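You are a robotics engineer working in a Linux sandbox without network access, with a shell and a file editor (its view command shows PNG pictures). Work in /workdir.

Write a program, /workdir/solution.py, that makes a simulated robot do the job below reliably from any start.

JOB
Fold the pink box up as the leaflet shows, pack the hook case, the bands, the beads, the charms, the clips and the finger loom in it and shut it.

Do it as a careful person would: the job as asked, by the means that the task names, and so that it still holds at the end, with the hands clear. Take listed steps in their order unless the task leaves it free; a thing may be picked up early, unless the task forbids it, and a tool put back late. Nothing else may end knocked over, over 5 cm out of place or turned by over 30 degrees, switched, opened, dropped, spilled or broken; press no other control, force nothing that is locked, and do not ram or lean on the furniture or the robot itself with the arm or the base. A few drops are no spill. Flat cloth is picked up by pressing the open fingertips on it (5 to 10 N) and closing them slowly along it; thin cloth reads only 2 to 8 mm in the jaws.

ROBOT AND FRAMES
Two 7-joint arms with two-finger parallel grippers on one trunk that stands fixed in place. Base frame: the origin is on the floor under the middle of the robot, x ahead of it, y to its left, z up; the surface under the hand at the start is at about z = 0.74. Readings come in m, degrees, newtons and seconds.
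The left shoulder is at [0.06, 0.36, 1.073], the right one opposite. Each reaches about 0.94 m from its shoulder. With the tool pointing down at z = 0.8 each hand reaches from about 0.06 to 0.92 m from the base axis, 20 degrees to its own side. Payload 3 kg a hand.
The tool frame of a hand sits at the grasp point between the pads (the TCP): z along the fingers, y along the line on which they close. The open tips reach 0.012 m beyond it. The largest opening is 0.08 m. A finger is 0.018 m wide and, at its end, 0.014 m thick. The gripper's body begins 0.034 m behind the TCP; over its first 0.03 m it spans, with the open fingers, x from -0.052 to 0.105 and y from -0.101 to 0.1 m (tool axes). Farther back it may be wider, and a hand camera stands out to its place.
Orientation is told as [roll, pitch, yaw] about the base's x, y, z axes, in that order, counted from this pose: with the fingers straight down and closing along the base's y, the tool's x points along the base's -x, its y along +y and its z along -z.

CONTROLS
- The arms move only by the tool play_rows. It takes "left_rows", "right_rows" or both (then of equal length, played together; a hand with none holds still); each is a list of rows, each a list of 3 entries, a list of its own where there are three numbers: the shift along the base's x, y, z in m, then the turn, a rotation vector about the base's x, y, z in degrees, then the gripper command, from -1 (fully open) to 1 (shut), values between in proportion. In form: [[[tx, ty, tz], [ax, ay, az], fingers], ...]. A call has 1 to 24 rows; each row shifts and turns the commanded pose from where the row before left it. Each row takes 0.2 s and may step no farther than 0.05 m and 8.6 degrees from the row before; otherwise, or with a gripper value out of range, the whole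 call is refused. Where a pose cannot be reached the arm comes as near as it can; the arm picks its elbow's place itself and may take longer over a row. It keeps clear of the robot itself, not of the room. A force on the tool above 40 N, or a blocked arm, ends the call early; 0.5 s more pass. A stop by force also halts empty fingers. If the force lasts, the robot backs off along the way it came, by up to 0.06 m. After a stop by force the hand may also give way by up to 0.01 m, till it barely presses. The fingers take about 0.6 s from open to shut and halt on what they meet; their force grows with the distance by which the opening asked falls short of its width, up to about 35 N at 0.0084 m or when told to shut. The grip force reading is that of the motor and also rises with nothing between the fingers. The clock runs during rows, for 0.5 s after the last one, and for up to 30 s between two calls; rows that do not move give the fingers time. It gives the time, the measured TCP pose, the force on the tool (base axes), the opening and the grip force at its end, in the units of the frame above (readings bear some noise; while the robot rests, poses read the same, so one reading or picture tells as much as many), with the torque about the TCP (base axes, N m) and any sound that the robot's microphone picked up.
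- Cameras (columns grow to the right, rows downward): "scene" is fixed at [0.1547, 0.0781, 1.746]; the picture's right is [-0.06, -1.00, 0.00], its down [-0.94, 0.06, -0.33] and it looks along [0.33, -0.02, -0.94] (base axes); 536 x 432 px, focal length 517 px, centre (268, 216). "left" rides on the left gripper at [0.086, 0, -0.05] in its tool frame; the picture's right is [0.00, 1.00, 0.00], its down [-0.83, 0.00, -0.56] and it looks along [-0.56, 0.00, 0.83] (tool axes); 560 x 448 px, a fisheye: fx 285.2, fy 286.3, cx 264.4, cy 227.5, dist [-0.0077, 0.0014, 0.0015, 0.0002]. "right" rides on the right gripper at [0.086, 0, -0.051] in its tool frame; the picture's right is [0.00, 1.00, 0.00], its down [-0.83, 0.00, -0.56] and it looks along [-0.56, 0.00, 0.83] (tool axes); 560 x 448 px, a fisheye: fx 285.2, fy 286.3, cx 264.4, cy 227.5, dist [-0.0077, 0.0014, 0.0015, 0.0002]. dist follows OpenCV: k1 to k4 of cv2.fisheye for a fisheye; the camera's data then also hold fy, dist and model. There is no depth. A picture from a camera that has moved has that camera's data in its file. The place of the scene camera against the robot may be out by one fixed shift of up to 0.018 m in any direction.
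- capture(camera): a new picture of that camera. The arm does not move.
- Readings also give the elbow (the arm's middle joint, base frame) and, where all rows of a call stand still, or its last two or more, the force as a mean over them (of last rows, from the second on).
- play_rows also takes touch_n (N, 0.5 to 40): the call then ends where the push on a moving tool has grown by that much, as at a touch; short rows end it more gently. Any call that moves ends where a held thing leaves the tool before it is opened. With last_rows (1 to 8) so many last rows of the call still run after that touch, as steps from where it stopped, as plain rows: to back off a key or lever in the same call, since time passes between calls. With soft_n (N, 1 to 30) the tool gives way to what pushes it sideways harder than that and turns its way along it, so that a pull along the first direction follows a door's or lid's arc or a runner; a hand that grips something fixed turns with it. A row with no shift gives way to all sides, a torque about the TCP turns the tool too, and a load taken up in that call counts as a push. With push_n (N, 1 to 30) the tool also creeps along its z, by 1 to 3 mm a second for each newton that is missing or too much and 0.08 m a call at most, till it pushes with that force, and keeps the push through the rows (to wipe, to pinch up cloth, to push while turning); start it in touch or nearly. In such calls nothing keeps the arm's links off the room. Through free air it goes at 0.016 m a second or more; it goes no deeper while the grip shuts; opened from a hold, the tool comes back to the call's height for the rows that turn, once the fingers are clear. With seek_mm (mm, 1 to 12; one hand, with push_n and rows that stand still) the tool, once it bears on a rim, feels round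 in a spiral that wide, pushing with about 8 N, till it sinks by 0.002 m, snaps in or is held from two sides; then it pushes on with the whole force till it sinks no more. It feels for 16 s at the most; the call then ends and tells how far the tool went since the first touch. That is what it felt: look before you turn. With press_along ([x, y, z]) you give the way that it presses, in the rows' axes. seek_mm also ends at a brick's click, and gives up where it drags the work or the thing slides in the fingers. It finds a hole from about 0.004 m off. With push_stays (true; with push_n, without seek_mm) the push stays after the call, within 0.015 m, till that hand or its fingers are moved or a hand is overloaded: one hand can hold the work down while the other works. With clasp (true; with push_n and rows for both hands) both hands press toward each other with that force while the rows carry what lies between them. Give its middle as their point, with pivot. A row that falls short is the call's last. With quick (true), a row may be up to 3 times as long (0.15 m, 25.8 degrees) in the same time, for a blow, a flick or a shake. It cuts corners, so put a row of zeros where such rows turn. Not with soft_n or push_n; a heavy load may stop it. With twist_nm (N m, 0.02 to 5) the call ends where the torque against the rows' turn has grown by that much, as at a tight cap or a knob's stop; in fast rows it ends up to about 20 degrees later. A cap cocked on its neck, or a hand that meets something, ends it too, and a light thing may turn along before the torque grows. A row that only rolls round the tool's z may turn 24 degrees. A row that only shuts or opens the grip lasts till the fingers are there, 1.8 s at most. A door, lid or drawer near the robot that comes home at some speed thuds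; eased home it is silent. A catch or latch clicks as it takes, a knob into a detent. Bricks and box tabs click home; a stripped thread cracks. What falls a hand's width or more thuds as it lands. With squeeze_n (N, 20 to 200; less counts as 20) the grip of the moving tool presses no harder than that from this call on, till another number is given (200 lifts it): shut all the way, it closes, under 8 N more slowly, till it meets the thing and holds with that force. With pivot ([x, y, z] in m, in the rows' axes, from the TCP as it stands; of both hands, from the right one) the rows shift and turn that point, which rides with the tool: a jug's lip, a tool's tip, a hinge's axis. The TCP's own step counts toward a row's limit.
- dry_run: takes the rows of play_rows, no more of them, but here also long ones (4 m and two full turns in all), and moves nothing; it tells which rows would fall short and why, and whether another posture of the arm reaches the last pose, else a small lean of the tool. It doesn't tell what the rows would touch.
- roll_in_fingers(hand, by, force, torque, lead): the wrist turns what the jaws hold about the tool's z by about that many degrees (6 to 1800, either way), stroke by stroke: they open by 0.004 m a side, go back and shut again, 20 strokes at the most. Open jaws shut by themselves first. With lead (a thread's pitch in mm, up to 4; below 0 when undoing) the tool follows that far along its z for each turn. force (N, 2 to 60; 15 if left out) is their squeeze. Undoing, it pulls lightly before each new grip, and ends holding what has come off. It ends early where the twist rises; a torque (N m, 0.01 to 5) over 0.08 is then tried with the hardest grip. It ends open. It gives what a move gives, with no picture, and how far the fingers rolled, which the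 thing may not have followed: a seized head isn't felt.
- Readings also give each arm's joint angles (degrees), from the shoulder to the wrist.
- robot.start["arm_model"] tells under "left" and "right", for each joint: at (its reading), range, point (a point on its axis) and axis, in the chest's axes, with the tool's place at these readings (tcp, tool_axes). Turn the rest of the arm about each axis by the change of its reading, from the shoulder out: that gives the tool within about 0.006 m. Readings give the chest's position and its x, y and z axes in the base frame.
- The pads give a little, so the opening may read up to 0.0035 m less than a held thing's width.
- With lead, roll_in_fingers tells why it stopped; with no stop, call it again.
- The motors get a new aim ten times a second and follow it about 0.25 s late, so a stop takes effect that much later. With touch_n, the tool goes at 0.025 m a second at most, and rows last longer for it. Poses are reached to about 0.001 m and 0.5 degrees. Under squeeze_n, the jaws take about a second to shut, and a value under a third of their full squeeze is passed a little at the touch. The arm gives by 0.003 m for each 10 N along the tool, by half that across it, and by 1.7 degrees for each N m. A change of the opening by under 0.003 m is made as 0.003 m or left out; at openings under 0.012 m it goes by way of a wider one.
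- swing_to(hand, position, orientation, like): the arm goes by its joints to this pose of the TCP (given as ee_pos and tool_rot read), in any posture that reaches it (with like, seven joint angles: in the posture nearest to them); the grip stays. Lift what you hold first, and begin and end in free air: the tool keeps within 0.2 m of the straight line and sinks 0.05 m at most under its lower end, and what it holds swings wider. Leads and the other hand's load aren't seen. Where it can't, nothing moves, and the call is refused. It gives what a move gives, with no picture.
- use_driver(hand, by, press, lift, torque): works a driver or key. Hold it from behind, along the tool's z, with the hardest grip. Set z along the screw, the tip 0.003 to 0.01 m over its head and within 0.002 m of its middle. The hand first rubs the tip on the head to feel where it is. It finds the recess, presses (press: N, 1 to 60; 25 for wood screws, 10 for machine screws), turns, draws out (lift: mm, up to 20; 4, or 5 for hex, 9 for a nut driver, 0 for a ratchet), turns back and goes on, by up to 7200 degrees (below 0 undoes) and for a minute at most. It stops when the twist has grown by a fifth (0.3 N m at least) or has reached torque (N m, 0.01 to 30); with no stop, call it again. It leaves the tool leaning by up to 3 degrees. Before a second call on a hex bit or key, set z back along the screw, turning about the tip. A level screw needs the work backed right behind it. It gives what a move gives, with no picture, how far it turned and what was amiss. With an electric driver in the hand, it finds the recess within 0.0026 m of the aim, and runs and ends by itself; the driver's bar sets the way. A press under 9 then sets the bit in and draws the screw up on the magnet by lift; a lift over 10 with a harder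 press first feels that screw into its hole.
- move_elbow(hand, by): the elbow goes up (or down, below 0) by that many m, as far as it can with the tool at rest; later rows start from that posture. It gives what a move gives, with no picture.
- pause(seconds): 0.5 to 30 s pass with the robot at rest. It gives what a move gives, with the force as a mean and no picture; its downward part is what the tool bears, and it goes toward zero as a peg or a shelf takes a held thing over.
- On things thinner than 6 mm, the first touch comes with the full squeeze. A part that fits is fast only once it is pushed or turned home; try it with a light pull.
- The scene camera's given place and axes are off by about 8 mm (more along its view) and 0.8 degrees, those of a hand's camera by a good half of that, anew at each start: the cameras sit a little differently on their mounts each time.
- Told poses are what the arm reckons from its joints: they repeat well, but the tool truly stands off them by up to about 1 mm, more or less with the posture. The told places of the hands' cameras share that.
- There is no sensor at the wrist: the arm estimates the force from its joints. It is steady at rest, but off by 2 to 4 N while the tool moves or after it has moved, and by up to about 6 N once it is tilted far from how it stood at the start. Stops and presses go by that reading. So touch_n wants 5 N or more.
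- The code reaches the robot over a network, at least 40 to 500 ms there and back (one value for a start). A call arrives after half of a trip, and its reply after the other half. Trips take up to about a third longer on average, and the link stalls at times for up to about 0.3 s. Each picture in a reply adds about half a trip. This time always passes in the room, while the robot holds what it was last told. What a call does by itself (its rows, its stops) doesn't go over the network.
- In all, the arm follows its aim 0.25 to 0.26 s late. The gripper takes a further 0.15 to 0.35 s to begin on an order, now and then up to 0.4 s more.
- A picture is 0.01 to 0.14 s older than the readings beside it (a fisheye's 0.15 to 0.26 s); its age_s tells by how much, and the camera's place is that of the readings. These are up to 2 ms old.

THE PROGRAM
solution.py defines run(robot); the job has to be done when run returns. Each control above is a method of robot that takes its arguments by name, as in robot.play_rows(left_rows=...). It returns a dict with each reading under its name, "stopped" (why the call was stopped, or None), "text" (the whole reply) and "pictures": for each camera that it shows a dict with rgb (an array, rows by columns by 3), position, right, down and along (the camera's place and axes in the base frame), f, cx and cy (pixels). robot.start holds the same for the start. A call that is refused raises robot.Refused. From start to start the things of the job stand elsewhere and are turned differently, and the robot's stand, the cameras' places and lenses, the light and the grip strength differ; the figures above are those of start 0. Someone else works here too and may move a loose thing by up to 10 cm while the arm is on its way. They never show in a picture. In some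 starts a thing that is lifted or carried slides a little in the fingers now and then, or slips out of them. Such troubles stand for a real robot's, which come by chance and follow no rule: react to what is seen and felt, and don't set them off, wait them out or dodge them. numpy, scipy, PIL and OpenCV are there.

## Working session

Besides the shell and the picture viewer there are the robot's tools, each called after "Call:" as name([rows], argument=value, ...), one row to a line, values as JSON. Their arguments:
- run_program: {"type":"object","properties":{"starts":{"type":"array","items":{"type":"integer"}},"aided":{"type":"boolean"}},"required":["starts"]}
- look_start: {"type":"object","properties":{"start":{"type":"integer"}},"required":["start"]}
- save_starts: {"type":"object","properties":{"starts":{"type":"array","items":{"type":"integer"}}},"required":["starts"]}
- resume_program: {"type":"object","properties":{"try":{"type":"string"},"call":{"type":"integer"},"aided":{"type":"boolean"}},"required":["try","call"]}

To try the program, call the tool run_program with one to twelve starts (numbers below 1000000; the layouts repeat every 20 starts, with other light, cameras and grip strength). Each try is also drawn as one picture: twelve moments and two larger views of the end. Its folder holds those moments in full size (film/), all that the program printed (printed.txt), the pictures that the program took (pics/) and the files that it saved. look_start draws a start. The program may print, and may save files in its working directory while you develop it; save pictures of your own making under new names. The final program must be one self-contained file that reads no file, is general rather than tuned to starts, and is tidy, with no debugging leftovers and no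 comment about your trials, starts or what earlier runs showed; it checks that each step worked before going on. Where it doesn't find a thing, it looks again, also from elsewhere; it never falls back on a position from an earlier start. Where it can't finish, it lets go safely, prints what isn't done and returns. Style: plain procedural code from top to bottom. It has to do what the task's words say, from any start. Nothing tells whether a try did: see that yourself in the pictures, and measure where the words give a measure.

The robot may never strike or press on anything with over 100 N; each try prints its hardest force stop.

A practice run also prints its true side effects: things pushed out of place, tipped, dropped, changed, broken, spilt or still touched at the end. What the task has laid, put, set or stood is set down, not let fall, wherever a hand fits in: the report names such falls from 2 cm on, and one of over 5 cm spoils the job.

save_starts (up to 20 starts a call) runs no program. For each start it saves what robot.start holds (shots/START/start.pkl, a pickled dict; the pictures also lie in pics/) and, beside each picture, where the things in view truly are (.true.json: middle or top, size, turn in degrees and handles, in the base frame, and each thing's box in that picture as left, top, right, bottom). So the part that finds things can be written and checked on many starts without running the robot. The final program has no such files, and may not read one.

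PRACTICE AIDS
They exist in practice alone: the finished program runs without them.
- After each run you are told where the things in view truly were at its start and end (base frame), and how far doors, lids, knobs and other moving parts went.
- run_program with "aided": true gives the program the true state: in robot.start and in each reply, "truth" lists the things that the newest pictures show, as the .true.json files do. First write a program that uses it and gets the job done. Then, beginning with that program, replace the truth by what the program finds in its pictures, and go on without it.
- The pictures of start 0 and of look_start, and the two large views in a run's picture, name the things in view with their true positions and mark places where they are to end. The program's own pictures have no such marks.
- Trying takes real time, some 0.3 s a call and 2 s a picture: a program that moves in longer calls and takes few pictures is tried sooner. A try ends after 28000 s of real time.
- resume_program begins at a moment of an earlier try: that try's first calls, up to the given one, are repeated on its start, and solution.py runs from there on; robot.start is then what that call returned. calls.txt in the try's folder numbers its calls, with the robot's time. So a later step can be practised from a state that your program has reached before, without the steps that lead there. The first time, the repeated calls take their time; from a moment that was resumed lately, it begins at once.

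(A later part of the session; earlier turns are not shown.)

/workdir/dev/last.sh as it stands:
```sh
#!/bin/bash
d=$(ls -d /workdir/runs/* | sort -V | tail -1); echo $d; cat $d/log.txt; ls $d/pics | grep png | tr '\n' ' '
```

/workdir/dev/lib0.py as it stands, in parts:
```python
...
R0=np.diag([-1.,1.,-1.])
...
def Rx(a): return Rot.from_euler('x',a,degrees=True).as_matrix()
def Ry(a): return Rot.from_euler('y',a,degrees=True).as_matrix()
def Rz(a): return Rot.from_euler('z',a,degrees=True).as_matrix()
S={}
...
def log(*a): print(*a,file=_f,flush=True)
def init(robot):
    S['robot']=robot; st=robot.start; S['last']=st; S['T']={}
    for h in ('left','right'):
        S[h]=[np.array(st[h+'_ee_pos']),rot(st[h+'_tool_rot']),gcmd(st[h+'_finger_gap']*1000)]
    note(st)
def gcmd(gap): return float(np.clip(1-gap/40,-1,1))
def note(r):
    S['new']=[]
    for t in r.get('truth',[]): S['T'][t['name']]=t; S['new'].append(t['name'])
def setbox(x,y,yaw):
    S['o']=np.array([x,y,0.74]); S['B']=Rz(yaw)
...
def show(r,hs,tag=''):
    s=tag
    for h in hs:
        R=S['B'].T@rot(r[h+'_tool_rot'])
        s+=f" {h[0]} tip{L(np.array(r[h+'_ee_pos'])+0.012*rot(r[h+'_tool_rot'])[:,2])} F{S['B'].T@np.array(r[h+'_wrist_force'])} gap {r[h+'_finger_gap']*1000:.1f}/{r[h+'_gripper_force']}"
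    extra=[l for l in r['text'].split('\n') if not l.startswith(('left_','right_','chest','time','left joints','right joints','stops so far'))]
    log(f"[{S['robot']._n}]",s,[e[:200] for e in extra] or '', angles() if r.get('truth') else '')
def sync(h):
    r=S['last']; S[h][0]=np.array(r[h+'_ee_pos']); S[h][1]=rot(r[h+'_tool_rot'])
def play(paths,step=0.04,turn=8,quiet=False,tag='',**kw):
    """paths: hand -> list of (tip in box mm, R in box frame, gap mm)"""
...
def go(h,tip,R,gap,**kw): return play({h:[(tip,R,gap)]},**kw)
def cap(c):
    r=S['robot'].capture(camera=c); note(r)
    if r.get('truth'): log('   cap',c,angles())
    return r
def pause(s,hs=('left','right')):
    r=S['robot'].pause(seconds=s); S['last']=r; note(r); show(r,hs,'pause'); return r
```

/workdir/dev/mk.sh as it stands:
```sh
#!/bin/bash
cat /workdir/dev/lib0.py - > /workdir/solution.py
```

```bash
cd /workdir; dev/last.sh
```

```text
/workdir/runs/012_start0
[2]  l tip[  0.  303.   10.3] F[ 1.9 -0.3  0. ] gap 0.0/27.2  lifl=1.4 | box [1.  0.1 2. ] -3.0 0
[3]  l tip[  0.4 301.6   0.8] F[1.9 0.4 0.5] gap 0.0/26.9  lifl=1.4 | box [1.  0.1 2. ] -3.0 0
[4]  l tip[ -0.1 301.7   0.2] F[-0.9  1.4  4.7] gap 0.0/27.1  lifl=1.4 | box [1.  0.1 2. ] -3.0 0
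[5]  l tip[  1.  299.    0.1] F[-0.8  7.3  4.1] gap 0.0/27.5  lifl=1.2 | box [1.  0.1 2. ] -3.0 0
[6]  l tip[  1.  298.8   0.1] F[-0.  17.3  4.3] gap 0.0/27.4  lifl=1.2 | box [1.  0.1 2. ] -3.0 0
[7]  l tip[  1.  298.8   0.2] F[ 2.6 15.   0.1] gap 0.0/27.6  lifl=1.5 | box [1.  0.1 2. ] -3.0 0
[8]  l tip[  0.5 298.7   2.1] F[ 1.2 14.1 -0.3] gap 0.0/27.2  lifl=4.4 | box [1.  0.1 2. ] -3.0 0
[9]  l tip[  0.8 298.6   3.9] F[ 1.9 13.9 -0.6] gap 0.0/27.5  lifl=7.6 | box [1.  0.1 2. ] -3.0 0
[10]  l tip[  0.6 298.3   5.8] F[ 3.  13.5 -0.7] gap 0.0/27.2  lifl=11.4 | box [1.  0.1 2. ] -3.0 0
[11]  l tip[  0.5 297.6   7.7] F[ 2.3 11.8 -1.7] gap 0.0/27.2  lifl=14.8 | box [1.  0.1 2. ] -3.0 0
[12]  l tip[  0.7 296.8  10.5] F[ 1.5 13.8 -2. ] gap 0.0/27.2  lifl=19.7 | box [2.  0.1 2. ] -3.0 0
[13]  l tip[  0.4 296.2  11.1] F[ 0.3 20.2  0.6] gap 0.0/27.0  lifl=21.3 | box [2.  0.1 2. ] -3.0 0
[14]  l tip[  1.2 291.9  12.9] F[ 1.6 19.7  5.9] gap 0.0/26.9  lifl=30.9 | box [ 2.1 -1.9  2. ] -3.0 0
[15]  l tip[  1.8 290.2  14.7] F[-2.2 26.8 11.1] gap 0.0/27.3  lifl=34.2 | box [ 2.1 -1.9  2. ] -4.0 0
[16]  l tip[  2.3 285.   15.8] F[ 1.9 16.8  9. ] gap 0.0/27.3  lifl=44.9 | box [ 2.2 -2.9  2. ] -4.0 0
[17]  l tip[  3.  280.5  15.1] F[ 2.1  3.3 -0.6] gap 0.0/0.0  lifl=43.4 | box [ 1.4 -6.9  2. ] -4.0 0
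[18]  l tip[  2.6 276.5  14.9] F[ 1.9  2.8 -1.1] gap 0.0/0.0  lifl=43.3 | box [  0.7 -11.    1. ] -4.0 0
[19]  l tip[  2.8 272.6  14.4] F[ 1.3  2.  -1.8] gap 0.0/0.1  lifl=43.4 | box [  0.9 -15.    1. ] -4.0 0
[20]  l tip[  3.1 270.4  14.1] F[ 1.5  2.3 -1.2] gap 0.0/0.1  lifl=42.6 | box [  0.1 -18.    1. ] -4.0 0
   cap left lifl=42.6 | box [  0.1 -18.    2. ] -4.0 0
[22]  l tip[  2.8 307.9  16.4] F[ 0.6  1.  -2.3] gap 0.0/0.1  lifl=20.8 | box [  0. -17.   1.] -4.0 0
[23] pause l tip[  2.8 307.9  16.2] F[ 0.7  1.  -2.3] gap 0.0/0.1  lifl=20.8 | box [  0. -17.   1.] -4.0 0
050_left.png 
```

```bash
cd /workdir; dev/mk.sh <<'E'
def run(robot):
    init(robot); setbox(0.546,-0.052,-3.8)
    RL=Rz(-90)@R0
    r=robot.play_rows(right_rows=[[[0,0,0],[0,0,0],gcmd(60)]]*4,push_n=20,push_stays=True,press_along=[0,0,-1]); show(r,['right'])
    def P(a,d=9):
        t=np.radians(a)
        if a<=90: return [0,251.6+39*np.cos(t)+1.5*np.sin(t)+9.5,1.5+39*np.sin(t)-d]
        return [0,251.6+(39-d)*np.cos(t)+1.5*np.sin(t)+9.5,1.5+(39-d)*np.sin(t)-1.5*np.cos(t)]
    go('left',[0,310,6],RL,0)
    a0=21
    for a1 in [60,90,105,120,135,150,170]:
        play({'left':[(P(a),RL,0) for a in np.arange(a0,a1+0.1,(a1-a0)/10)]})
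        a0=a1-45
        play({'left':[(P(a),RL,0) for a in np.arange(a1,a0-0.1,-5)]})
    pause(20,['left'])
    cap('left')
E
```

```text
(no output)
```

Call:
resume_program(try="runs/012_start0", call=43, aided=true)

```text
start 0: the program ran to its end; ended at 116 s after 18 calls; force stops 4, the hardest at 46 N; side effects: kit box lid is still touched; picture: runs/013_start0/film.png
truly, at the start (base frame, m): pink box middle [0.547, -0.035, 0.741], turned -3.0 degrees; hook case middle [0.468, -0.328, 0.748], turned 177.0 degrees; pink box inside top [0.547, -0.034, 0.743], turned -3.0 degrees; bands middle [0.43, 0.358, 0.75], turned -51.0 degrees; beads middle [0.73, 0.337, 0.75], turned 147.0 degrees; charms middle [0.5, 0.336, 0.75], turned 171.0 degrees; clips middle [0.497, -0.255, 0.748], turned -115.0 degrees; finger loom middle [0.58, -0.271, 0.751], turned -18.0 degrees; pink box wall top middle [0.54, -0.157, 0.741], turned to -0.0 degrees (shut 90.0, open 0.0); pink box inner wall middle [0.538, -0.184, 0.741], turned to 0.0 degrees (shut 90.0, open 0.0); pink box front wall middle [0.541, -0.13, 0.741], turned to -0.0 degrees (shut 90.0, open 0.0); pink box lid flap middle [0.563, 0.235, 0.741], turned to 0.0 degrees (shut 90.0, open 0.0); pink box left front ear middle [0.436, -0.126, 0.741], turned to -0.0 degrees (shut 90.0, open 0.0); pink box right front ear middle [0.646, -0.139, 0.741], turned to -0.0 degrees (shut 90.0, open 0.0); pink box lid middle [0.558, 0.15, 0.741], turned to 0.0 degrees (shut 90.0, open 0.0); pink box left side middle [0.442, -0.029, 0.741], turned to -0.0 degrees (shut 90.0, open 0.0)
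truly, at the end (base frame, m): pink box middle [0.559, -0.091, 0.742], turned -4.0 degrees; hook case middle [0.468, -0.328, 0.748], turned 177.0 degrees; bands middle [0.43, 0.358, 0.75], turned -51.0 degrees; beads middle [0.73, 0.337, 0.75], turned 147.0 degrees; charms middle [0.5, 0.336, 0.75], turned 171.0 degrees; clips middle [0.497, -0.278, 0.748], turned -122.0 degrees; pink box lid middle [0.573, 0.094, 0.741], turned to 0.0 degrees (shut 90.0, open 0.0); pink box lid flap middle [0.579, 0.176, 0.752], turned to 35.1 degrees (shut 90.0, open 0.0); pink box left lid wing middle [0.478, 0.104, 0.742], turned to 0.3 degrees (shut 90.0, open 0.0); pink box right lid wing middle [0.667, 0.09, 0.742], turned to 0.2 degrees (shut 90.0, open 0.0); pink box back wall middle [0.566, 0.004, 0.741], turned to -0.0 degrees (shut 90.0, open 0.0); pink box left back ear middle [0.461, 0.012, 0.742], turned to 0.2 degrees (shut 90.0, open 0.0); pink box right back ear middle [0.67, -0.004, 0.742], turned to 0.1 degrees (shut 90.0, open 0.0); pink box left side middle [0.454, -0.083, 0.742], turned to 0.0 degrees (shut 90.0, open 0.0); pink box right side middle [0.663, -0.099, 0.742], turned to 0.1 degrees (shut 90.0, open 0.0); pink box front wall middle [0.551, -0.186, 0.742], turned to 0.0 degrees (shut 90.0, open 0.0)
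truly, parts that move: pink box wall top turns from 90 (shut) to 0 (open) degrees: -0 at the start, -0 to -0 on the way, -0 at the end; pink box inner wall turns from 90 (shut) to 0 (open) degrees: 0 at the start, 0 to 0 on the way, 0 at the end; pink box front wall turns from 90 (shut) to 0 (open) degrees: -0 at the start, -0 to -0 on the way, 0 at the end; pink box lid flap turns from 90 (shut) to 0 (open) degrees: 0 at the start, 0 to 68.1 on the way, 35.1 at the end; pink box left front ear turns from 90 (shut) to 0 (open) degrees: -0 at the start, -0 to -0 on the way, -0 at the end; pink box right front ear turns from 90 (shut) to 0 (open) degrees: -0 at the start, -0 to -0 on the way, 0 at the end; pink box lid turns from 90 (shut) to 0 (open) degrees: 0 at the start, 0 to 0.3 on the way, 0 at the end; pink box left side turns from 90 (shut) to 0 (open) degrees: -0 at the start, -0 to -0 on the way, 0 at the end
```

```bash
cd /workdir; dev/last.sh; tail -3 runs/012_start0/calls.txt
```

```text
/workdir/runs/013_start0
[2]  r tip[  2.9 206.4   4.5] F[-4.9 -7.2 21.3] gap 59.9/0.0  lifl=20.8 | box [0. 0. 1.] -4.0 0
[3]  l tip[  0.3 310.    6.6] F[ 2.3  2.1 -0.2] gap 0.0/0.0  lifl=20.8 | box [0. 0. 2.] -4.0 0
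[4]  l tip[ -0.9 284.8  26.1] F[ 0.2 11.6 -0.8] gap 0.0/0.2  lifl=53.5 | box [0. 0. 2.] -4.0 0
[5]  l tip[ -0.2 298.8   2.8] F[0.9 0.2 0.6] gap 0.0/0.1  lifl=20.4 | box [0. 0. 2.] -4.0 0
[6]  l tip[  1.2 273.5  30. ] F[ 4.7 28.4 -3.9] gap 0.0/0.1  lifl=64.5 | box [ 3.3 -4.8  2. ] -4.0 0
[7]  l tip[  0.1 289.   20.7] F[2.  1.8 1.7] gap 0.0/0.0  lifl=38.3 | box [ 3.2 -2.8  2. ] -4.0 0
[8]  l tip[  1.6 268.3  30.9] F[ 3.7 36.6  0.7] gap 0.0/0.2  lifl=68.1 | box [ 5.5 -7.7  2. ] -4.0 0
[9]  l tip[  0.3 281.8  27.4] F[-1.   3.8  1.2] gap 0.0/0.0  lifl=52.1 | box [ 4.3 -3.7  2. ] -4.0 0
[10]  l tip[  2.  266.9  30.6] F[ 1.5  2.9 -1.1] gap 0.0/0.1 ['stopped in row 11 (left hand): the force on the tool passed its limit at 44 N (the readings are from after the stop) (hand on the other arm); the commanded pose is now the measured one'] lifl=52.4 | box [  7.2 -18.6   1. ] -4.0 0
[11]  l tip[  0.4 272.3  30.3] F[ 1.5 -0.2 -0.3] gap 0.0/0.0  lifl=35.8 | box [  7.3 -19.6   2. ] -4.0 0
[12]  l tip[  4.3 253.3  29.4] F[-0.2 34.6 12.8] gap 0.0/0.1  lifl=35.8 | box [ 10.8 -27.3   2. ] -4.0 0
[13]  l tip[  1.  265.7  31.5] F[3.3 7.9 0.7] gap 0.0/0.0  lifl=35.8 | box [  8.4 -21.5   2. ] -4.0 0
[14]  l tip[  4.5 252.3  29.1] F[2.  2.7 0.5] gap 0.0/0.2 ['stopped in row 11 (left hand): the force on the tool passed its limit at 42 N (the readings are from after the stop) (hand on the other arm); the commanded pose is now the measured one'] lifl=35.8 | box [ 10.9 -28.3   1. ] -4.0 0
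[15]  l tip[  2.  255.9  31.6] F[2.3 3.2 1.2] gap 0.0/0.0  lifl=35.8 | box [  9.9 -28.4   2. ] -4.0 0
[16]  l tip[  5.8 242.9  28.9] F[ 2.4  2.3 -0.6] gap 0.0/0.0 ['stopped in row 10 (left hand): the force on the tool passed its limit at 44 N (the readings are from after the stop) (hand on the other arm); the commanded pose is now the measured one'] lifl=35.8 | box [ 13.3 -34.2   2. ] -4.0 0
[17]  l tip[  8.4 242.4  27.3] F[1.9 2.4 1.5] gap 0.0/0.0 ['stopped in row 3 (left hand): the force on the tool passed its limit at 46 N (the readings are from after the stop) (hand on the other arm); the commanded pose is now the measured one'] lifl=35.1 | box [ 14.6 -38.1   2. ] -4.0 0
[18] pause l tip[  8.3 243.   27.3] F[2.4 3.1 0. ] gap 0.0/0.2  lifl=35.1 | box [ 15.6 -38.1   2. ] -4.0 0
   cap left lifl=35.1 | box [ 15.6 -38.1   2. ] -4.0 0
080_left.png 41 47.0 s capture
42 48.9 s play_rows
43 52.7 s pause
```

```bash
cd /workdir; dev/mk.sh <<'E'
def run(robot):
    init(robot); setbox(0.546,-0.052,-3.8)
    RL=Rz(-90)@R0
    RR=Rx(40)@Rz(90)@R0
    go('right',[0,190,30],Rx(20)@Rz(90)@R0,60)
    go('right',[0,130,20],RR,60)
    go('right',[0,130,8],RR,60)
    r=robot.play_rows(right_rows=[[[0,0,0],[0,0,0],gcmd(60)]]*4,push_n=20,push_stays=True,press_along=[0,0,-1]); show(r,['right'])
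    def P(a,d=9):
        t=np.radians(a)
        if a<=90: return [0,251.6+39*np.cos(t)+1.5*np.sin(t)+9.5,1.5+39*np.sin(t)-d]
        return [0,251.6+(39-d)*np.cos(t)+1.5*np.sin(t)+9.5,1.5+(39-d)*np.sin(t)-1.5*np.cos(t)]
    go('left',[0,310,6],RL,0)
    a0=21
    for a1 in [60,90,105,120,135,150,170]:
        play({'left':[(P(a),Rx(-min(20,a/4))@RL,0) for a in np.arange(a0,a1+0.1,(a1-a0)/10)]})
        a0=a1*0.5-10
        play({'left':[(P(a),Rx(-min(20,a/4))@RL,0) for a in np.linspace(a1,a0,12)]})
    pause(20,['left'])
    cap('left')
E
```

```text
(no output)
```

Call:
resume_program(try="runs/012_start0", call=43, aided=true)

```text
start 0: the program ran to its end; ended at 125 s after 21 calls; force stops 1, the hardest at 40 N; side effects: kit box is still touched; picture: runs/014_start0/film.png
truly, at the start (base frame, m): pink box middle [0.547, -0.035, 0.741], turned -3.0 degrees; hook case middle [0.468, -0.328, 0.748], turned 177.0 degrees; pink box inside top [0.547, -0.034, 0.743], turned -3.0 degrees; bands middle [0.43, 0.358, 0.75], turned -51.0 degrees; beads middle [0.73, 0.337, 0.75], turned 147.0 degrees; charms middle [0.5, 0.336, 0.75], turned 171.0 degrees; clips middle [0.497, -0.255, 0.748], turned -115.0 degrees; finger loom middle [0.58, -0.271, 0.751], turned -18.0 degrees; pink box wall top middle [0.54, -0.157, 0.741], turned to -0.0 degrees (shut 90.0, open 0.0); pink box inner wall middle [0.538, -0.184, 0.741], turned to 0.0 degrees (shut 90.0, open 0.0); pink box front wall middle [0.541, -0.13, 0.741], turned to -0.0 degrees (shut 90.0, open 0.0); pink box lid flap middle [0.563, 0.235, 0.741], turned to 0.0 degrees (shut 90.0, open 0.0); pink box left front ear middle [0.436, -0.126, 0.741], turned to -0.0 degrees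 (shut 90.0, open 0.0); pink box right front ear middle [0.646, -0.139, 0.741], turned to -0.0 degrees (shut 90.0, open 0.0); pink box lid middle [0.558, 0.15, 0.741], turned to 0.0 degrees (shut 90.0, open 0.0); pink box left side middle [0.442, -0.029, 0.741], turned to -0.0 degrees (shut 90.0, open 0.0)
truly, at the end (base frame, m): pink box middle [0.547, -0.076, 0.741], turned -4.0 degrees; hook case middle [0.468, -0.328, 0.748], turned 177.0 degrees; bands middle [0.43, 0.358, 0.75], turned -51.0 degrees; beads middle [0.73, 0.337, 0.75], turned 147.0 degrees; charms middle [0.5, 0.336, 0.75], turned 171.0 degrees; clips middle [0.497, -0.265, 0.748], turned -122.0 degrees; finger loom middle [0.58, -0.271, 0.751], turned -18.0 degrees; pink box lid flap middle [0.566, 0.192, 0.75], turned to 26.2 degrees (shut 90.0, open 0.0); pink box back wall middle [0.554, 0.019, 0.742], turned to 0.0 degrees (shut 90.0, open 0.0); pink box lid middle [0.56, 0.109, 0.742], turned to -0.1 degrees (shut 90.0, open 0.0); pink box right lid wing middle [0.655, 0.105, 0.742], turned to 0.2 degrees (shut 90.0, open 0.0); pink box left lid wing middle [0.466, 0.119, 0.742], turned to 0.3 degrees (shut 90.0, open 0.0); pink box right back ear middle [0.658, 0.011, 0.742], turned to 0.3 degrees (shut 90.0, open 0.0); pink box left back ear middle [0.449, 0.026, 0.742], turned to 0.5 degrees (shut 90.0, open 0.0); pink box right side middle [0.652, -0.083, 0.742], turned to 0.4 degrees (shut 90.0, open 0.0); pink box left side middle [0.442, -0.068, 0.742], turned to 0.3 degrees (shut 90.0, open 0.0)
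truly, parts that move: pink box wall top turns from 90 (shut) to 0 (open) degrees: -0 at the start, -0 to -0 on the way, -0 at the end; pink box inner wall turns from 90 (shut) to 0 (open) degrees: 0 at the start, 0 to 0 on the way, 0 at the end; pink box front wall turns from 90 (shut) to 0 (open) degrees: -0 at the start, -0 to -0 on the way, 0 at the end; pink box lid flap turns from 90 (shut) to 0 (open) degrees: 0 at the start, 0 to 62.3 on the way, 26.2 at the end; pink box left front ear turns from 90 (shut) to 0 (open) degrees: -0 at the start, -0 to -0 on the way, -0 at the end; pink box right front ear turns from 90 (shut) to 0 (open) degrees: -0 at the start, -0 to -0 on the way, -0 at the end; pink box lid turns from 90 (shut) to 0 (open) degrees: 0 at the start, -0.1 to 14.2 on the way, -0.1 at the end; pink box left side turns from 90 (shut) to 0 (open) degrees: -0 at the start, -0 to 0.3 on the way, 0.3 at the end
```

```bash
cd /workdir; dev/last.sh
```

```text
/workdir/runs/014_start0
[2]  r tip[ -0.1 189.7  29.1] F[-1.2 -1.  -1.2] gap 59.9/0.0  lifl=20.8 | box [ 0.1 -1.   2. ] -4.0 0
[3]  r tip[ -0.7 130.2  19.2] F[ 1.1 -2.7 -0.6] gap 59.9/0.1  lifl=20.8 | box [ 0.1 -1.   2. ] -4.0 0
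[4]  r tip[ -0.3 130.8  11.7] F[ 0.1 -1.   8.9] gap 59.9/0.1  lifl=20.8 | box [ 0.1 -1.   1. ] -4.0 0
[5]  r tip[  0.3 130.5   8.8] F[-1.5 -1.5 17.3] gap 59.9/0.1  lifl=20.8 | box [ 0.1 -1.   1. ] -4.0 0
[6]  l tip[ -0.8 310.3   5.9] F[0.2 1.  0. ] gap 0.0/0.1  lifl=20.8 | box [ 0.1 -1.   1. ] -4.0 0
[7]  l tip[ -0.4 283.1  27.1] F[-0.4  6.1 -0.8] gap 0.0/0.1  lifl=52.5 | box [ 0.1 -1.   1. ] -4.0 0
[8]  l tip[ -0.4 297.7   6. ] F[1.1 0.9 0.4] gap 0.0/0.0  lifl=23.9 | box [ 0.1 -1.   1. ] -4.0 0
[9]  l tip[  0.1 262.2  32. ] F[ 1.3  3.  -0.2] gap 0.0/0.0  li=9.9 lifl=61.9 | box [ 0.1 -1.   1. ] -4.0 0
[10]  l tip[ -0.2 293.5  15.5] F[ 0.8  1.  -0.9] gap 0.0/0.1  lifl=33.8 | box [ 0.1 -1.   1. ] -4.0 0
[11]  l tip[ -0.3 256.1  31.1] F[-0.6  7.4  1.8] gap 0.0/0.8  li=14.2 lifl=58.9 | box [ 0.1 -1.   1. ] -4.0 0
[12]  l tip[ -0.3 290.6  19.2] F[2.3 1.9 1.1] gap 0.0/0.1  lifl=35.5 | box [ 0.1 -1.   1. ] -4.0 0
[13]  l tip[  1.5 253.1  30.1] F[ 1.2 17.7  1.9] gap 0.0/0.3  li=14.0 lifl=59.9 | box [ 0.3 -4.   1. ] -5.0 0
[14]  l tip[ -0.5 286.7  23. ] F[ 0.8  1.9 -0.3] gap 0.0/0.3  li=1.3 lifl=37.1 | box [ 0.3 -4.   1. ] -4.0 0
[15]  l tip[  1.6 250.   26.2] F[ 2.3 24.2  4.6] gap 0.3/0.6  li=12.2 lifl=62.3 | box [ 0.5 -8.   1. ] -5.0 0
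[16]  l tip[ -0.7 283.3  26.1] F[-0.   0.4 -0.1] gap 0.0/0.0  li=2.6 lifl=39.2 | box [ 1.3 -4.9  1. ] -4.0 0
[17]  l tip[  2.8 244.6  21.3] F[ 3.   0.9 -1. ] gap 0.0/0.0 ['stopped in row 11 (right hand): the force on the tool passed its limit at 40 N (the readings are from after the stop); the commanded pose is now the measured one'] lebaea=0.5 li=8.7 lifl=55.7 | box [  1.5 -22.9   1. ] -5.0 0
[18]  l tip[  0.3 279.5  27.8] F[1.2 0.6 0.7] gap 0.0/0.0  lebaea=0.5 lifl=35.4 | box [  2.6 -23.9   1. ] -4.0 0
[19]  l tip[  0.4 233.2   9.7] F[2.2 3.1 4.8] gap 0.0/0.1  lebaea=0.5 lifl=14.2 | box [  2.6 -23.9   1. ] -4.0 0
[20]  l tip[ -0.4 273.9  29.8] F[-0.5  0.6 -0.2] gap 0.0/0.0  lebaea=0.5 lifl=26.2 | box [  2.6 -23.9   1. ] -4.0 0
[21] pause l tip[ -0.2 273.7  30. ] F[-0.5  0.4 -0.3] gap 0.0/0.0  lebaea=0.5 lifl=26.2 | box [  2.6 -23.9   1. ] -4.0 0
   cap left lebaea=0.5 lifl=26.2 | box [  2.6 -23.9   1. ] -4.0 0
086_left.png 
```

```bash
cd /workdir; dev/mk.sh <<'E'
def P(s,a,d,pre,tau=0,y=0,H=81.4,r=47.2,dz=0):
    t=np.radians(a); R=Ry(s*tau)@R0; u=np.radians(tau)
    if a<=90: c=np.array([H+r*np.cos(t)+1.5*np.sin(t),1.5+r*np.sin(t)-1.5*np.cos(t)-d])
    else: c=np.array([H+(r-d)*np.cos(t)+1.5*np.sin(t),1.5+(r-d)*np.sin(t)-1.5*np.cos(t)])
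    c=c+9.5*np.array([np.cos(u),-np.sin(u)])+[-pre,dz]
    return ([s*c[0],y,c[1]],R,0)
def both(lst,**kw):
    return play({'right':[P(1,*q,dz=-0.6) for q in lst],'left':[P(-1,*q) for q in lst]},**kw)
def run(robot):
    init(robot); setbox(0.547,-0.035,-3.4)
    play({'left':[([-145,0,120],R0,0)],'right':[([145,0,120],R0,0)]})
    cap('right')
    both([(0,-8,-3)])
    both([(0,-1,-2)])
    both([(0,0.7,-2)])
    both([(0,0.7,4)],step=0.002)
    both([(3.5,0.7,4)],step=0.001)
    both([(3.5,0.7,-3)])
    both([(0,0.7,-2)])
    both([(0,0.7,5)],step=0.002)
    for a in [2,6,10,20,30]:
        both([(a,1.5,5)],step=0.002)
    both([(30,1.5,-4)])
    cap('right')
E
```

```text
(no output)
```

Call:
run_program(starts=[0], aided=true)

```text
start 0: the program ran to its end; ended at 21 s after 17 calls; force stops 0; side effects: kit box right side is still touched; kit box left side is still touched; picture: runs/015_start0/film.png
truly, at the start (base frame, m): pink box middle [0.547, -0.035, 0.741], turned -3.0 degrees; hook case middle [0.468, -0.328, 0.748], turned 177.0 degrees; pink box inside top [0.547, -0.034, 0.743], turned -3.0 degrees; bands middle [0.43, 0.358, 0.75], turned -51.0 degrees; beads middle [0.73, 0.337, 0.75], turned 147.0 degrees; charms middle [0.5, 0.336, 0.75], turned 171.0 degrees; clips middle [0.497, -0.255, 0.748], turned -115.0 degrees; finger loom middle [0.58, -0.271, 0.751], turned -18.0 degrees; pink box wall top middle [0.54, -0.157, 0.741], turned to -0.0 degrees (shut 90.0, open 0.0); pink box inner wall middle [0.538, -0.184, 0.741], turned to 0.0 degrees (shut 90.0, open 0.0); pink box front wall middle [0.541, -0.13, 0.741], turned to -0.0 degrees (shut 90.0, open 0.0); pink box lid flap middle [0.563, 0.235,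 0.741], turned to 0.0 degrees (shut 90.0, open 0.0); pink box left front ear middle [0.436, -0.126, 0.741], turned to -0.0 degrees (shut 90.0, open 0.0); pink box right front ear middle [0.646, -0.139, 0.741], turned to -0.0 degrees (shut 90.0, open 0.0); pink box lid middle [0.558, 0.15, 0.741], turned to 0.0 degrees (shut 90.0, open 0.0); pink box left side middle [0.442, -0.029, 0.741], turned to -0.0 degrees (shut 90.0, open 0.0)
truly, at the end (base frame, m): pink box middle [0.547, -0.033, 0.763], turned -4.0 degrees; hook case middle [0.468, -0.328, 0.748], turned 177.0 degrees; pink box inside top [0.547, -0.032, 0.764], turned -4.0 degrees; bands middle [0.43, 0.358, 0.75], turned -51.0 degrees; beads middle [0.73, 0.337, 0.75], turned 147.0 degrees; charms middle [0.5, 0.336, 0.75], turned 171.0 degrees; clips middle [0.497, -0.255, 0.748], turned -115.0 degrees; finger loom middle [0.58, -0.271, 0.751], turned -18.0 degrees; pink box right side middle [0.652, -0.041, 0.764], turned to 0.0 degrees (shut 90.0, open 0.0); pink box left side middle [0.442, -0.026, 0.762], turned to 1.9 degrees (shut 90.0, open 0.0); pink box left front ear middle [0.436, -0.123, 0.769], turned to 0.0 degrees (shut 90.0, open 0.0); pink box right back ear middle [0.658, 0.054, 0.758], turned to -0.0 degrees (shut 90.0, open 0.0); pink box right front ear middle [0.646, -0.137, 0.771], turned to 0.0 degrees (shut 90.0, open 0.0); pink box left back ear middle [0.449, 0.068, 0.755], turned to -0.0 degrees (shut 90.0, open 0.0); pink box front wall middle [0.541, -0.128, 0.77], turned to 0.0 degrees (shut 90.0, open 0.0); pink box back wall middle [0.554, 0.061, 0.756], turned to -0.4 degrees (shut 90.0, open 0.0)
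truly, parts that move: pink box wall top turns from 90 (shut) to 0 (open) degrees: -0 at the start, -0 to -0 on the way, -0 at the end; pink box inner wall turns from 90 (shut) to 0 (open) degrees: 0 at the start, 0 to 0 on the way, 0 at the end; pink box front wall turns from 90 (shut) to 0 (open) degrees: -0 at the start, -0 to -0 on the way, 0 at the end; pink box lid flap turns from 90 (shut) to 0 (open) degrees: 0 at the start, 0 to 0 on the way, 0 at the end; pink box left front ear turns from 90 (shut) to 0 (open) degrees: -0 at the start, -0 to -0 on the way, 0 at the end; pink box right front ear turns from 90 (shut) to 0 (open) degrees: -0 at the start, -0 to -0 on the way, 0 at the end; pink box lid turns from 90 (shut) to 0 (open) degrees: 0 at the start, 0 to 0 on the way, 0 at the end; pink box left side turns from 90 (shut) to 0 (open) degrees: -0 at the start, -0 to 1.9 on the way, 1.9 at the end
```

```bash
cd /workdir; dev/last.sh
```

```text
/workdir/runs/015_start0
[2]  l tip[-145.4   -1.1  119.7] F[ 1.3  0.5 -0.4] gap 0.0/26.7 r tip[145.1  -0.3 120.5] F[ 0.7 -1.7 -1.5] gap 0.0/26.9   | box [0. 0. 1.] -3.0 0
   cap right  | box [0. 0. 1.] -3.0 0
[4]  r tip[141.5   0.4   9.7] F[1.7 1.7 1.1] gap 0.0/27.2 l tip[-141.4   -0.7    8.1] F[1.5 0.9 1.4] gap 0.0/27.2   | box [0. 0. 1.] -3.0 0
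[5]  r tip[140.6   0.    1.8] F[0.1 1.1 0.2] gap 0.0/26.6 l tip[-140.6   -0.9    1.2] F[ 2.   2.  -0.8] gap 0.0/26.9   | box [0. 0. 1.] -3.0 0
[6]  r tip[140.8  -0.2  -0.8] F[-0.3  1.   2. ] gap 0.0/26.8 l tip[-140.7   -0.6    0.2] F[1.  1.9 1.8] gap 0.0/27.1   | box [0. 0. 1.] -3.0 0
[7]  r tip[137.2  -1.    0.1] F[ 6.9  1.  -0.9] gap 0.0/26.9 l tip[-136.8   -1.1    0.1] F[-7.5  0.5  5.4] gap 0.0/27.5   | box [0. 0. 2.] -4.0 0
[8]  r tip[137.   -0.7   3.1] F[ 8.1  0.7 -1.6] gap 0.0/26.8 l tip[-136.9   -0.6    0.6] F[-7.2  0.8 -0.8] gap 0.0/26.9   | box [0. 0. 4.] -4.0 1
[9]  r tip[141.9  -0.1   2.1] F[ 1.   2.2 -0.1] gap 0.0/27.4 l tip[-140.5   -0.8    2.8] F[ 1.2  2.  -0.9] gap 0.0/27.2   | box [0.9 1.1 2. ] -4.0 0
[10]  r tip[140.5   0.1  -0.5] F[ 0.6  2.3 -0.6] gap 0.0/27.2 l tip[-140.7   -0.8    0.2] F[0.  1.5 2.2] gap 0.0/27.1   | box [0.9 1.1 2. ] -4.0 0
[11]  r tip[137.2  -1.1   0.3] F[ 8.4  1.2 -1.5] gap 0.0/27.2 l tip[-136.9   -1.3    0.2] F[-9.7  1.8  5.6] gap 0.0/27.2   | box [0. 0. 2.] -4.0 0
[12]  r tip[137.1  -0.9   1.3] F[ 8.   0.7 -1.2] gap 0.0/27.9 l tip[-137.3   -0.8    0.2] F[-7.7 -0.5  3.2] gap 0.0/26.7   | box [0. 0. 3.] -4.0 0
[13]  r tip[137.3  -1.    4.5] F[10.1  1.3 -2.3] gap 0.0/27.6 l tip[-136.8   -0.1    1.7] F[-9.5  0.  -1.8] gap 0.0/27.5  bawa=-0.6 | box [-0.1  1.   5. ] -4.0 1
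[14]  r tip[137.2  -0.8   8.5] F[10.3  0.4 -3. ] gap 0.0/26.7 l tip[-137.    -0.1    4.7] F[-7.8 -1.2 -1.5] gap 0.0/27.5  bawa=-0.7 | box [-0.1  1.   8. ] -4.0 1
[15]  r tip[136.8  -1.8  16.9] F[14.5  1.1 -2.9] gap 0.0/27.9 l tip[-137.    -1.    12.2] F[-12.8   1.9  -1.6] gap 0.0/27.6  bawa=-0.7 | box [ 0.  0. 16.] -4.0 1
[16]  r tip[136.6  -2.7  26. ] F[23.  -1.4 -2.1] gap 0.0/27.2 l tip[-137.    -0.4   18.5] F[-19.4  -0.6  -0.7] gap 0.0/27.4  bawa=-0.7 lesi=1.0 | box [ 0.  0. 23.] -4.0 2
[17]  r tip[137.    0.   21.6] F[ 4.4 -0.2 -1.4] gap 0.0/27.2 l tip[-137.2    0.3   21.7] F[0.7 0.7 0.2] gap 0.0/26.9  lesi=1.9 | box [-0.1  2.  22. ] -4.0 4
   cap right lesi=1.9 | box [-0.1  2.  23. ] -4.0 4
000_left.png 000_right.png 000_scene.png 002_right.png 020_right.png 
```

```bash
cd /workdir; cat >> dev/lib0.py <<'E'
def P(s,a,d,pre,tau=0,y=0,H=81.4,r=47.2,dz=0):
    t=np.radians(a); R=Ry(s*tau)@R0; u=np.radians(tau)
    if a<=90: c=np.array([H+r*np.cos(t)+1.5*np.sin(t),1.5+r*np.sin(t)-1.5*np.cos(t)-d])
    else: c=np.array([H+(r-d)*np.cos(t)+1.5*np.sin(t),1.5+(r-d)*np.sin(t)-1.5*np.cos(t)])
    c=c+9.5*np.array([np.cos(u),-np.sin(u)])+[-pre,dz]
    return ([s*c[0],y,c[1]],R,0)
def press(h,n):
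    r=S['robot'].play_rows(**{h+'_rows':[[[0,0,0],[0,0,0],S[h][2]]]*3},push_n=n,push_stays=True,press_along=[0,0,-1]); S['last']=r; note(r); show(r,[h],'press'); sync(h)
def truebox():
    b=S['T']['pink box']; setbox(b['centre'][0],b['centre'][1],b['yaw'])
E
dev/mk.sh <<'E'
def both(lst,**kw):
    return play({'right':[P(1,*q,dz=-0.6) for q in lst],'left':[P(-1,*q) for q in lst]},**kw)
def run(robot):
    init(robot); setbox(0.547,-0.035,-3.4)
    for s,h,a in [(1,'right','left'),(-1,'left','right')]:
        RA=Ry(-s*20)@R0; xa=-35 if s==1 else 45
        play({a:[([xa,0,70],RA,70)],h:[([s*150,0,70],R0,0)]})
        go(a,[xa,0,6.5],RA,70); press(a,20)
        dz=-0.6 if h=='right' else 0
        def one(lst,**kw): play({h:[P(s,*q,dz=dz) for q in lst]},**kw)
        one([(0,-8,-3),(0,-1,-2),(0,0.7,-2)],step=0.02)
        one([(0,0.7,4)],step=0.002)
        one([(3.5,0.7,4)],step=0.001)
        one([(3.5,0.7,-3),(0,0.7,-2),(0,0.7,-2),(0,0.7,5)],step=0.002)
        one([(x,1.5,5) for x in range(2,12,2)],step=0.002)
        one([(x,1.5,5) for x in range(15,41,5)],step=0.004)
        one([(x,1.5,0) for x in range(35,4,-5)]+[(5,1.5,-8)])
        go(a,[xa,0,70],RA,70)
    play({'left':[([-145,0,70],R0,0)],'right':[([145,0,70],R0,0)]})
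    both([(0,-2,-4)])
    a0=15
    for a1 in [60,90,110,130,145]:
        both([(x,8,2+2*(x<50),max(0,min(20,(x-70)*0.5))) for x in np.linspace(a0,a1,12)])
        a0=a1*0.55-10
        both([(x,8,0,max(0,min(20,(x-70)*0.5))) for x in np.linspace(a1,a0,10)])
    cap('scene')
E
```

```text
(no output)
```

Call:
resume_program(try="runs/015_start0", call=2, aided=true)

```text
start 0: the program ran to its end; ended at 79 s after 35 calls; force stops 1, the hardest at 40 N; side effects: none; picture: runs/016_start0/film.png
truly, at the start (base frame, m): pink box middle [0.547, -0.035, 0.741], turned -3.0 degrees; hook case middle [0.468, -0.328, 0.748], turned 177.0 degrees; pink box inside top [0.547, -0.034, 0.743], turned -3.0 degrees; bands middle [0.43, 0.358, 0.75], turned -51.0 degrees; beads middle [0.73, 0.337, 0.75], turned 147.0 degrees; charms middle [0.5, 0.336, 0.75], turned 171.0 degrees; clips middle [0.497, -0.255, 0.748], turned -115.0 degrees; finger loom middle [0.58, -0.271, 0.751], turned -18.0 degrees; pink box wall top middle [0.54, -0.157, 0.741], turned to -0.0 degrees (shut 90.0, open 0.0); pink box inner wall middle [0.538, -0.184, 0.741], turned to 0.0 degrees (shut 90.0, open 0.0); pink box front wall middle [0.541, -0.13, 0.741], turned to -0.0 degrees (shut 90.0, open 0.0); pink box lid flap middle [0.563, 0.235, 0.741], turned to 0.0 degrees (shut 90.0, open 0.0); pink box left front ear middle [0.436, -0.126, 0.741], turned to -0.0 degrees (shut 90.0, open 0.0); pink box right front ear middle [0.646, -0.139, 0.741], turned to -0.0 degrees (shut 90.0, open 0.0); pink box lid middle [0.558, 0.15, 0.741], turned to 0.0 degrees (shut 90.0, open 0.0); pink box left side middle [0.442, -0.029, 0.741], turned to -0.0 degrees (shut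 90.0, open 0.0)
truly, at the end (base frame, m): pink box middle [0.546, -0.035, 0.742], turned -4.0 degrees; hook case middle [0.468, -0.328, 0.748], turned 177.0 degrees; pink box inside top [0.546, -0.033, 0.743], turned -4.0 degrees; bands middle [0.43, 0.358, 0.75], turned -51.0 degrees; beads middle [0.73, 0.337, 0.75], turned 147.0 degrees; charms middle [0.5, 0.336, 0.75], turned 171.0 degrees; clips middle [0.497, -0.255, 0.748], turned -115.0 degrees; finger loom middle [0.58, -0.271, 0.751], turned -18.0 degrees; pink box left side middle [0.441, -0.027, 0.742], turned to 0.6 degrees (shut 90.0, open 0.0); pink box right side middle [0.651, -0.042, 0.742], turned to 0.7 degrees (shut 90.0, open 0.0); pink box right back ear middle [0.658, 0.052, 0.742], turned to 0.0 degrees (shut 90.0, open 0.0); pink box left front ear middle [0.434, -0.124, 0.742], turned to 0.0 degrees (shut 90.0, open 0.0); pink box left back ear middle [0.448, 0.068, 0.742], turned to 0.1 degrees (shut 90.0, open 0.0); pink box right front ear middle [0.643, -0.14, 0.742], turned to -0.0 degrees (shut 90.0, open 0.0); pink box front wall middle [0.539, -0.13, 0.742], turned to 0.0 degrees (shut 90.0, open 0.0); pink box back wall middle [0.553, 0.06, 0.742], turned to -0.0 degrees (shut 90.0, open 0.0)
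truly, parts that move: pink box wall top turns from 90 (shut) to 0 (open) degrees: -0 at the start, -0 to -0 on the way, -0 at the end; pink box inner wall turns from 90 (shut) to 0 (open) degrees: 0 at the start, 0 to 0 on the way, 0 at the end; pink box front wall turns from 90 (shut) to 0 (open) degrees: -0 at the start, -0 to -0 on the way, 0 at the end; pink box lid flap turns from 90 (shut) to 0 (open) degrees: 0 at the start, 0 to 0 on the way, 0 at the end; pink box left front ear turns from 90 (shut) to 0 (open) degrees: -0 at the start, -0 to -0 on the way, 0 at the end; pink box right front ear turns from 90 (shut) to 0 (open) degrees: -0 at the start, -0 to -0 on the way, -0 at the end; pink box lid turns from 90 (shut) to 0 (open) degrees: 0 at the start, 0 to 0 on the way, 0 at the end; pink box left side turns from 90 (shut) to 0 (open) degrees: -0 at the start, -0 to 0.6 on the way, 0.6 at the end
```

```bash
cd /workdir; dev/last.sh
```

```text
/workdir/runs/016_start0
[2]  l tip[-34.4   0.9  70.2] F[0.7 1.2 1. ] gap 69.7/0.0 r tip[151.2   0.6  70.4] F[0.9 0.5 0.1] gap 0.0/27.2   | box [0. 0. 1.] -3.0 0
[3]  l tip[-34.6   0.5   6.9] F[-0.3  1.1  0. ] gap 69.7/0.1   | box [0. 0. 2.] -3.0 0
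[4] press l tip[-34.3   0.6   5.9] F[-2.5  5.9 18.7] gap 69.7/0.1   | box [ 0.1 -1.   1. ] -3.0 0
[5]  r tip[140.4   0.6  -0.6] F[ 1.7 -0.3  0.9] gap 0.0/26.9   | box [ 0.1 -1.   1. ] -3.0 0
[6]  r tip[136.9   0.1  -0.6] F[8.7 1.3 0. ] gap 0.0/26.8   | box [ 0.1 -1.   1. ] -3.0 0
[7]  r tip[136.8  -0.2   1.6] F[ 8.2  0.4 -2.6] gap 0.0/27.1  risi=2.7 | box [ 0.1 -1.   1. ] -3.0 0
[8]  r tip[136.5  -0.2   0.2] F[10.   0.7 -1.6] gap 0.0/27.2  risi=1.5 | box [ 0.1 -1.   1. ] -3.0 0
[9]  r tip[133.2   0.9   6.4] F[ 0.7  0.3 -1.4] gap 0.0/27.6  risi=0.8 | box [ 0.1 -1.   1. ] -3.0 0
[10]  r tip[123.    0.5  29.4] F[ 1.8 -2.2 -2.3] gap 0.0/27.3  risi=0.8 | box [ 0.1 -1.   1. ] -3.0 0
[11]  r tip[146.6  -0.    2.5] F[-1.3 -0.4  0.5] gap 0.0/27.3  risi=0.8 | box [ 0.1 -1.   1. ] -3.0 0
[12]  l tip[-35.9   1.   59.7] F[ 0.4 -0.2 -0.6] gap 69.7/0.0  risi=0.8 | box [-0.9 -1.1  1. ] -3.0 0
[13]  r tip[45.1  0.4 70.1] F[ 1.3 -1.1 -0.8] gap 70.2/0.0 l tip[-150.9    0.2   60.4] F[ 2.3  1.7 -0.7] gap 0.0/27.0  risi=0.8 | box [-0.9 -1.1  1. ] -3.0 0
[14]  r tip[46.1 -0.3  7.7] F[ 2.8 -0.1 -0.3] gap 70.2/0.0  risi=0.8 | box [-0.9 -1.1  1. ] -3.0 0
[15] press r tip[46.2  1.1  5. ] F[-3.4 -2.  20.8] gap 70.2/0.1  risi=0.8 | box [ 0.1 -1.   1. ] -3.0 0
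[16]  l tip[-142.2   -0.7    0.3] F[0.1 0.3 0.6] gap 10.0/0.1 ['stopped in row 6 (left hand): the force on the tool passed its limit at 40 N (the readings are from after the stop); the commanded pose is now the measured one'] risi=0.8 | box [ 1.1 -0.9  1. ] -4.0 0
[17]  l tip[-135.3    0.6    0.1] F[-4.2  1.7  2.4] gap 0.0/0.0  risi=0.8 | box [ 2.1 -0.9  1. ] -4.0 0
[18]  l tip[-134.     1.     1.8] F[-0.3  2.  -0.6] gap 0.0/0.0  lesi=0.5 risi=0.8 | box [ 3.1 -0.8  1. ] -4.0 0
[19]  l tip[-133.4    1.     0.1] F[-1.7 -1.1  2.7] gap 0.0/0.0  risi=0.8 | box [ 4.1 -0.8  1. ] -4.0 0
[20]  l tip[-132.3    1.4    6.4] F[ 0.9 -0.5 -0.3] gap 0.0/0.1  lesi=0.6 risi=0.8 | box [ 5.1 -0.7  1. ] -4.0 0
[21]  l tip[-122.7    1.1   29.3] F[ 1.8  1.2 -0.6] gap 0.0/0.0  lesi=0.6 risi=0.8 | box [ 5.1 -0.7  1. ] -4.0 0
[22]  l tip[-145.4    1.1    3. ] F[ 1.1  0.3 -0.5] gap 0.0/0.1  lesi=0.6 risi=0.8 | box [ 5.1 -0.7  1. ] -4.0 0
[23]  r tip[45.2  0.  69.4] F[ 0.3  0.  -0.4] gap 70.2/0.0  lesi=0.6 risi=0.8 | box [ 5.1 -0.7  2. ] -4.0 0
[24]  l tip[-145.1    1.1   69.2] F[ 0.8 -0.6 -1.4] gap 0.0/0.1 r tip[145.5   0.1  69.8] F[-1.  -2.1 -0.7] gap 0.0/24.7  lesi=0.6 risi=0.8 | box [ 5.1 -0.7  2. ] -4.0 0
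[25]  r tip[143.2   0.3   1.4] F[-0.8 -1.6 -0.8] gap 0.0/24.3 l tip[-142.2    0.5    2. ] F[1.4 0.9 0. ] gap 0.0/0.0  lesi=0.6 risi=0.8 | box [ 5.1 -0.7  2. ] -4.0 0
[26]  r tip[114.   -0.2  32.3] F[ 3.4 -1.2 -1.2] gap 0.0/24.5 l tip[-115.8    1.1   30.8] F[ 1.  -0.5 -1.4] gap 0.0/0.0  lesi=0.6 risi=0.7 | box [-1.  -0.1  2. ] -4.0 0
[27]  r tip[135.    0.5   9.8] F[-1.  -0.7  0. ] gap 0.0/24.4 l tip[-136.9    0.9    7.8] F[3.  0.2 0.6] gap 0.0/0.0  lesi=0.6 risi=0.7 | box [-1.  -0.1  2. ] -4.0 0
[28]  r tip[90.1 -0.2 38.2] F[ 1.9 -0.3 -0.6] gap 0.0/24.4 l tip[-93.1   0.8  36. ] F[ 1.6  0.2 -0.3] gap 0.0/0.0  lesi=0.6 risi=0.7 | box [-1.  -0.1  2. ] -4.0 0
[29]  r tip[128.6   0.6  21.3] F[ 0.9  0.7 -0.5] gap 0.0/24.4 l tip[-130.6    0.1   18.6] F[ 1.4  0.2 -0.3] gap 0.0/0.0  lesi=0.6 risi=0.7 | box [-1.  -0.1  2. ] -4.0 0
[30]  r tip[76.   0.6 35.2] F[ 1.6 -1.1 -0.9] gap 0.0/24.9 l tip[-78.6   0.3  32.2] F[ 0.1  0.8 -0.8] gap 0.0/0.1  lesi=0.6 risi=0.7 | box [-1.  -0.1  2. ] -4.0 0
[31]  r tip[121.6   0.3  27.6] F[ 1.1 -0.1  0.6] gap 0.0/25.0 l tip[-124.5    0.7   25.4] F[1.4 0.4 0.2] gap 0.0/0.1  lesi=0.6 risi=0.7 | box [-1.  -0.1  2. ] -4.0 0
[32]  r tip[64.7  0.6 28.3] F[ 2.3  0.3 -0.4] gap 0.0/24.3 l tip[-66.8   0.8  25.9] F[-0.3  0.3  1.1] gap 0.0/0.1  lesi=0.6 risi=0.7 | box [-1.  -0.1  2. ] -4.0 0
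[33]  r tip[114.8   0.5  33.1] F[-0.2 -0.   0.5] gap 0.0/24.6 l tip[-117.2    0.5   30.4] F[2.  0.7 0.3] gap 0.0/0.1  lesi=0.6 risi=0.7 | box [-1.  -0.1  2. ] -4.0 0
[34]  r tip[57.2  0.8 20.7] F[ 3.9 -1.2  0.4] gap 0.0/24.1 l tip[-59.3   0.6  18. ] F[-0.3  0.2  0.4] gap 0.0/0.1  lesi=0.6 risi=0.7 | box [-1.  -0.1  2. ] -4.0 0
[35]  r tip[108.2   0.6  36.9] F[-1.1 -0.9  1.2] gap 0.0/24.3 l tip[-111.     0.7   33.8] F[1.8 0.9 0.6] gap 0.0/0.0  lesi=0.6 risi=0.7 | box [-1.  -0.1  2. ] -4.0 0
   cap scene lesi=0.6 risi=0.7 | box [-1.  -0.1  2. ] -4.0 0
002_right.png 049_scene.png 
```

```bash
cd /workdir; dev/mk.sh <<'E'
def run(robot):
    init(robot); setbox(0.547,-0.035,-3.4)
    RA=Ry(-20)@R0
    go('left',[-35,0,12],RA,70); go('left',[-35,0,6.5],RA,70,step=0.002); press('left',28)
    def probe(R,gap,xc,zs):
        go('right',[xc+6,0,30],R,gap,quiet=True)
        go('right',[xc+3,0,5],R,gap,quiet=True)
        for z in zs:
            play({'right':[([xc+3,0,z+2],R,gap),([xc+3,0,z],R,gap),([xc+3,0,z],R,gap)]},step=0.002,quiet=True)
            play({'right':[([xc-3,0,z],R,gap)]*3},step=0.001,tag=f'z={z}')
            play({'right':[([xc+3,0,z],R,gap)]},step=0.002,quiet=True)
    probe(R0,0,137,[-2.5,-1.5,-1,-0.5,0,0.5,1,1.5])
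    probe(Ry(2.3)@Rz(90)@R0,80,88.6,[-0.5,0.5,1,1.5,2,2.5,3])
    log(S['last']['right_tool_rot'])
E
```

```text
(no output)
```

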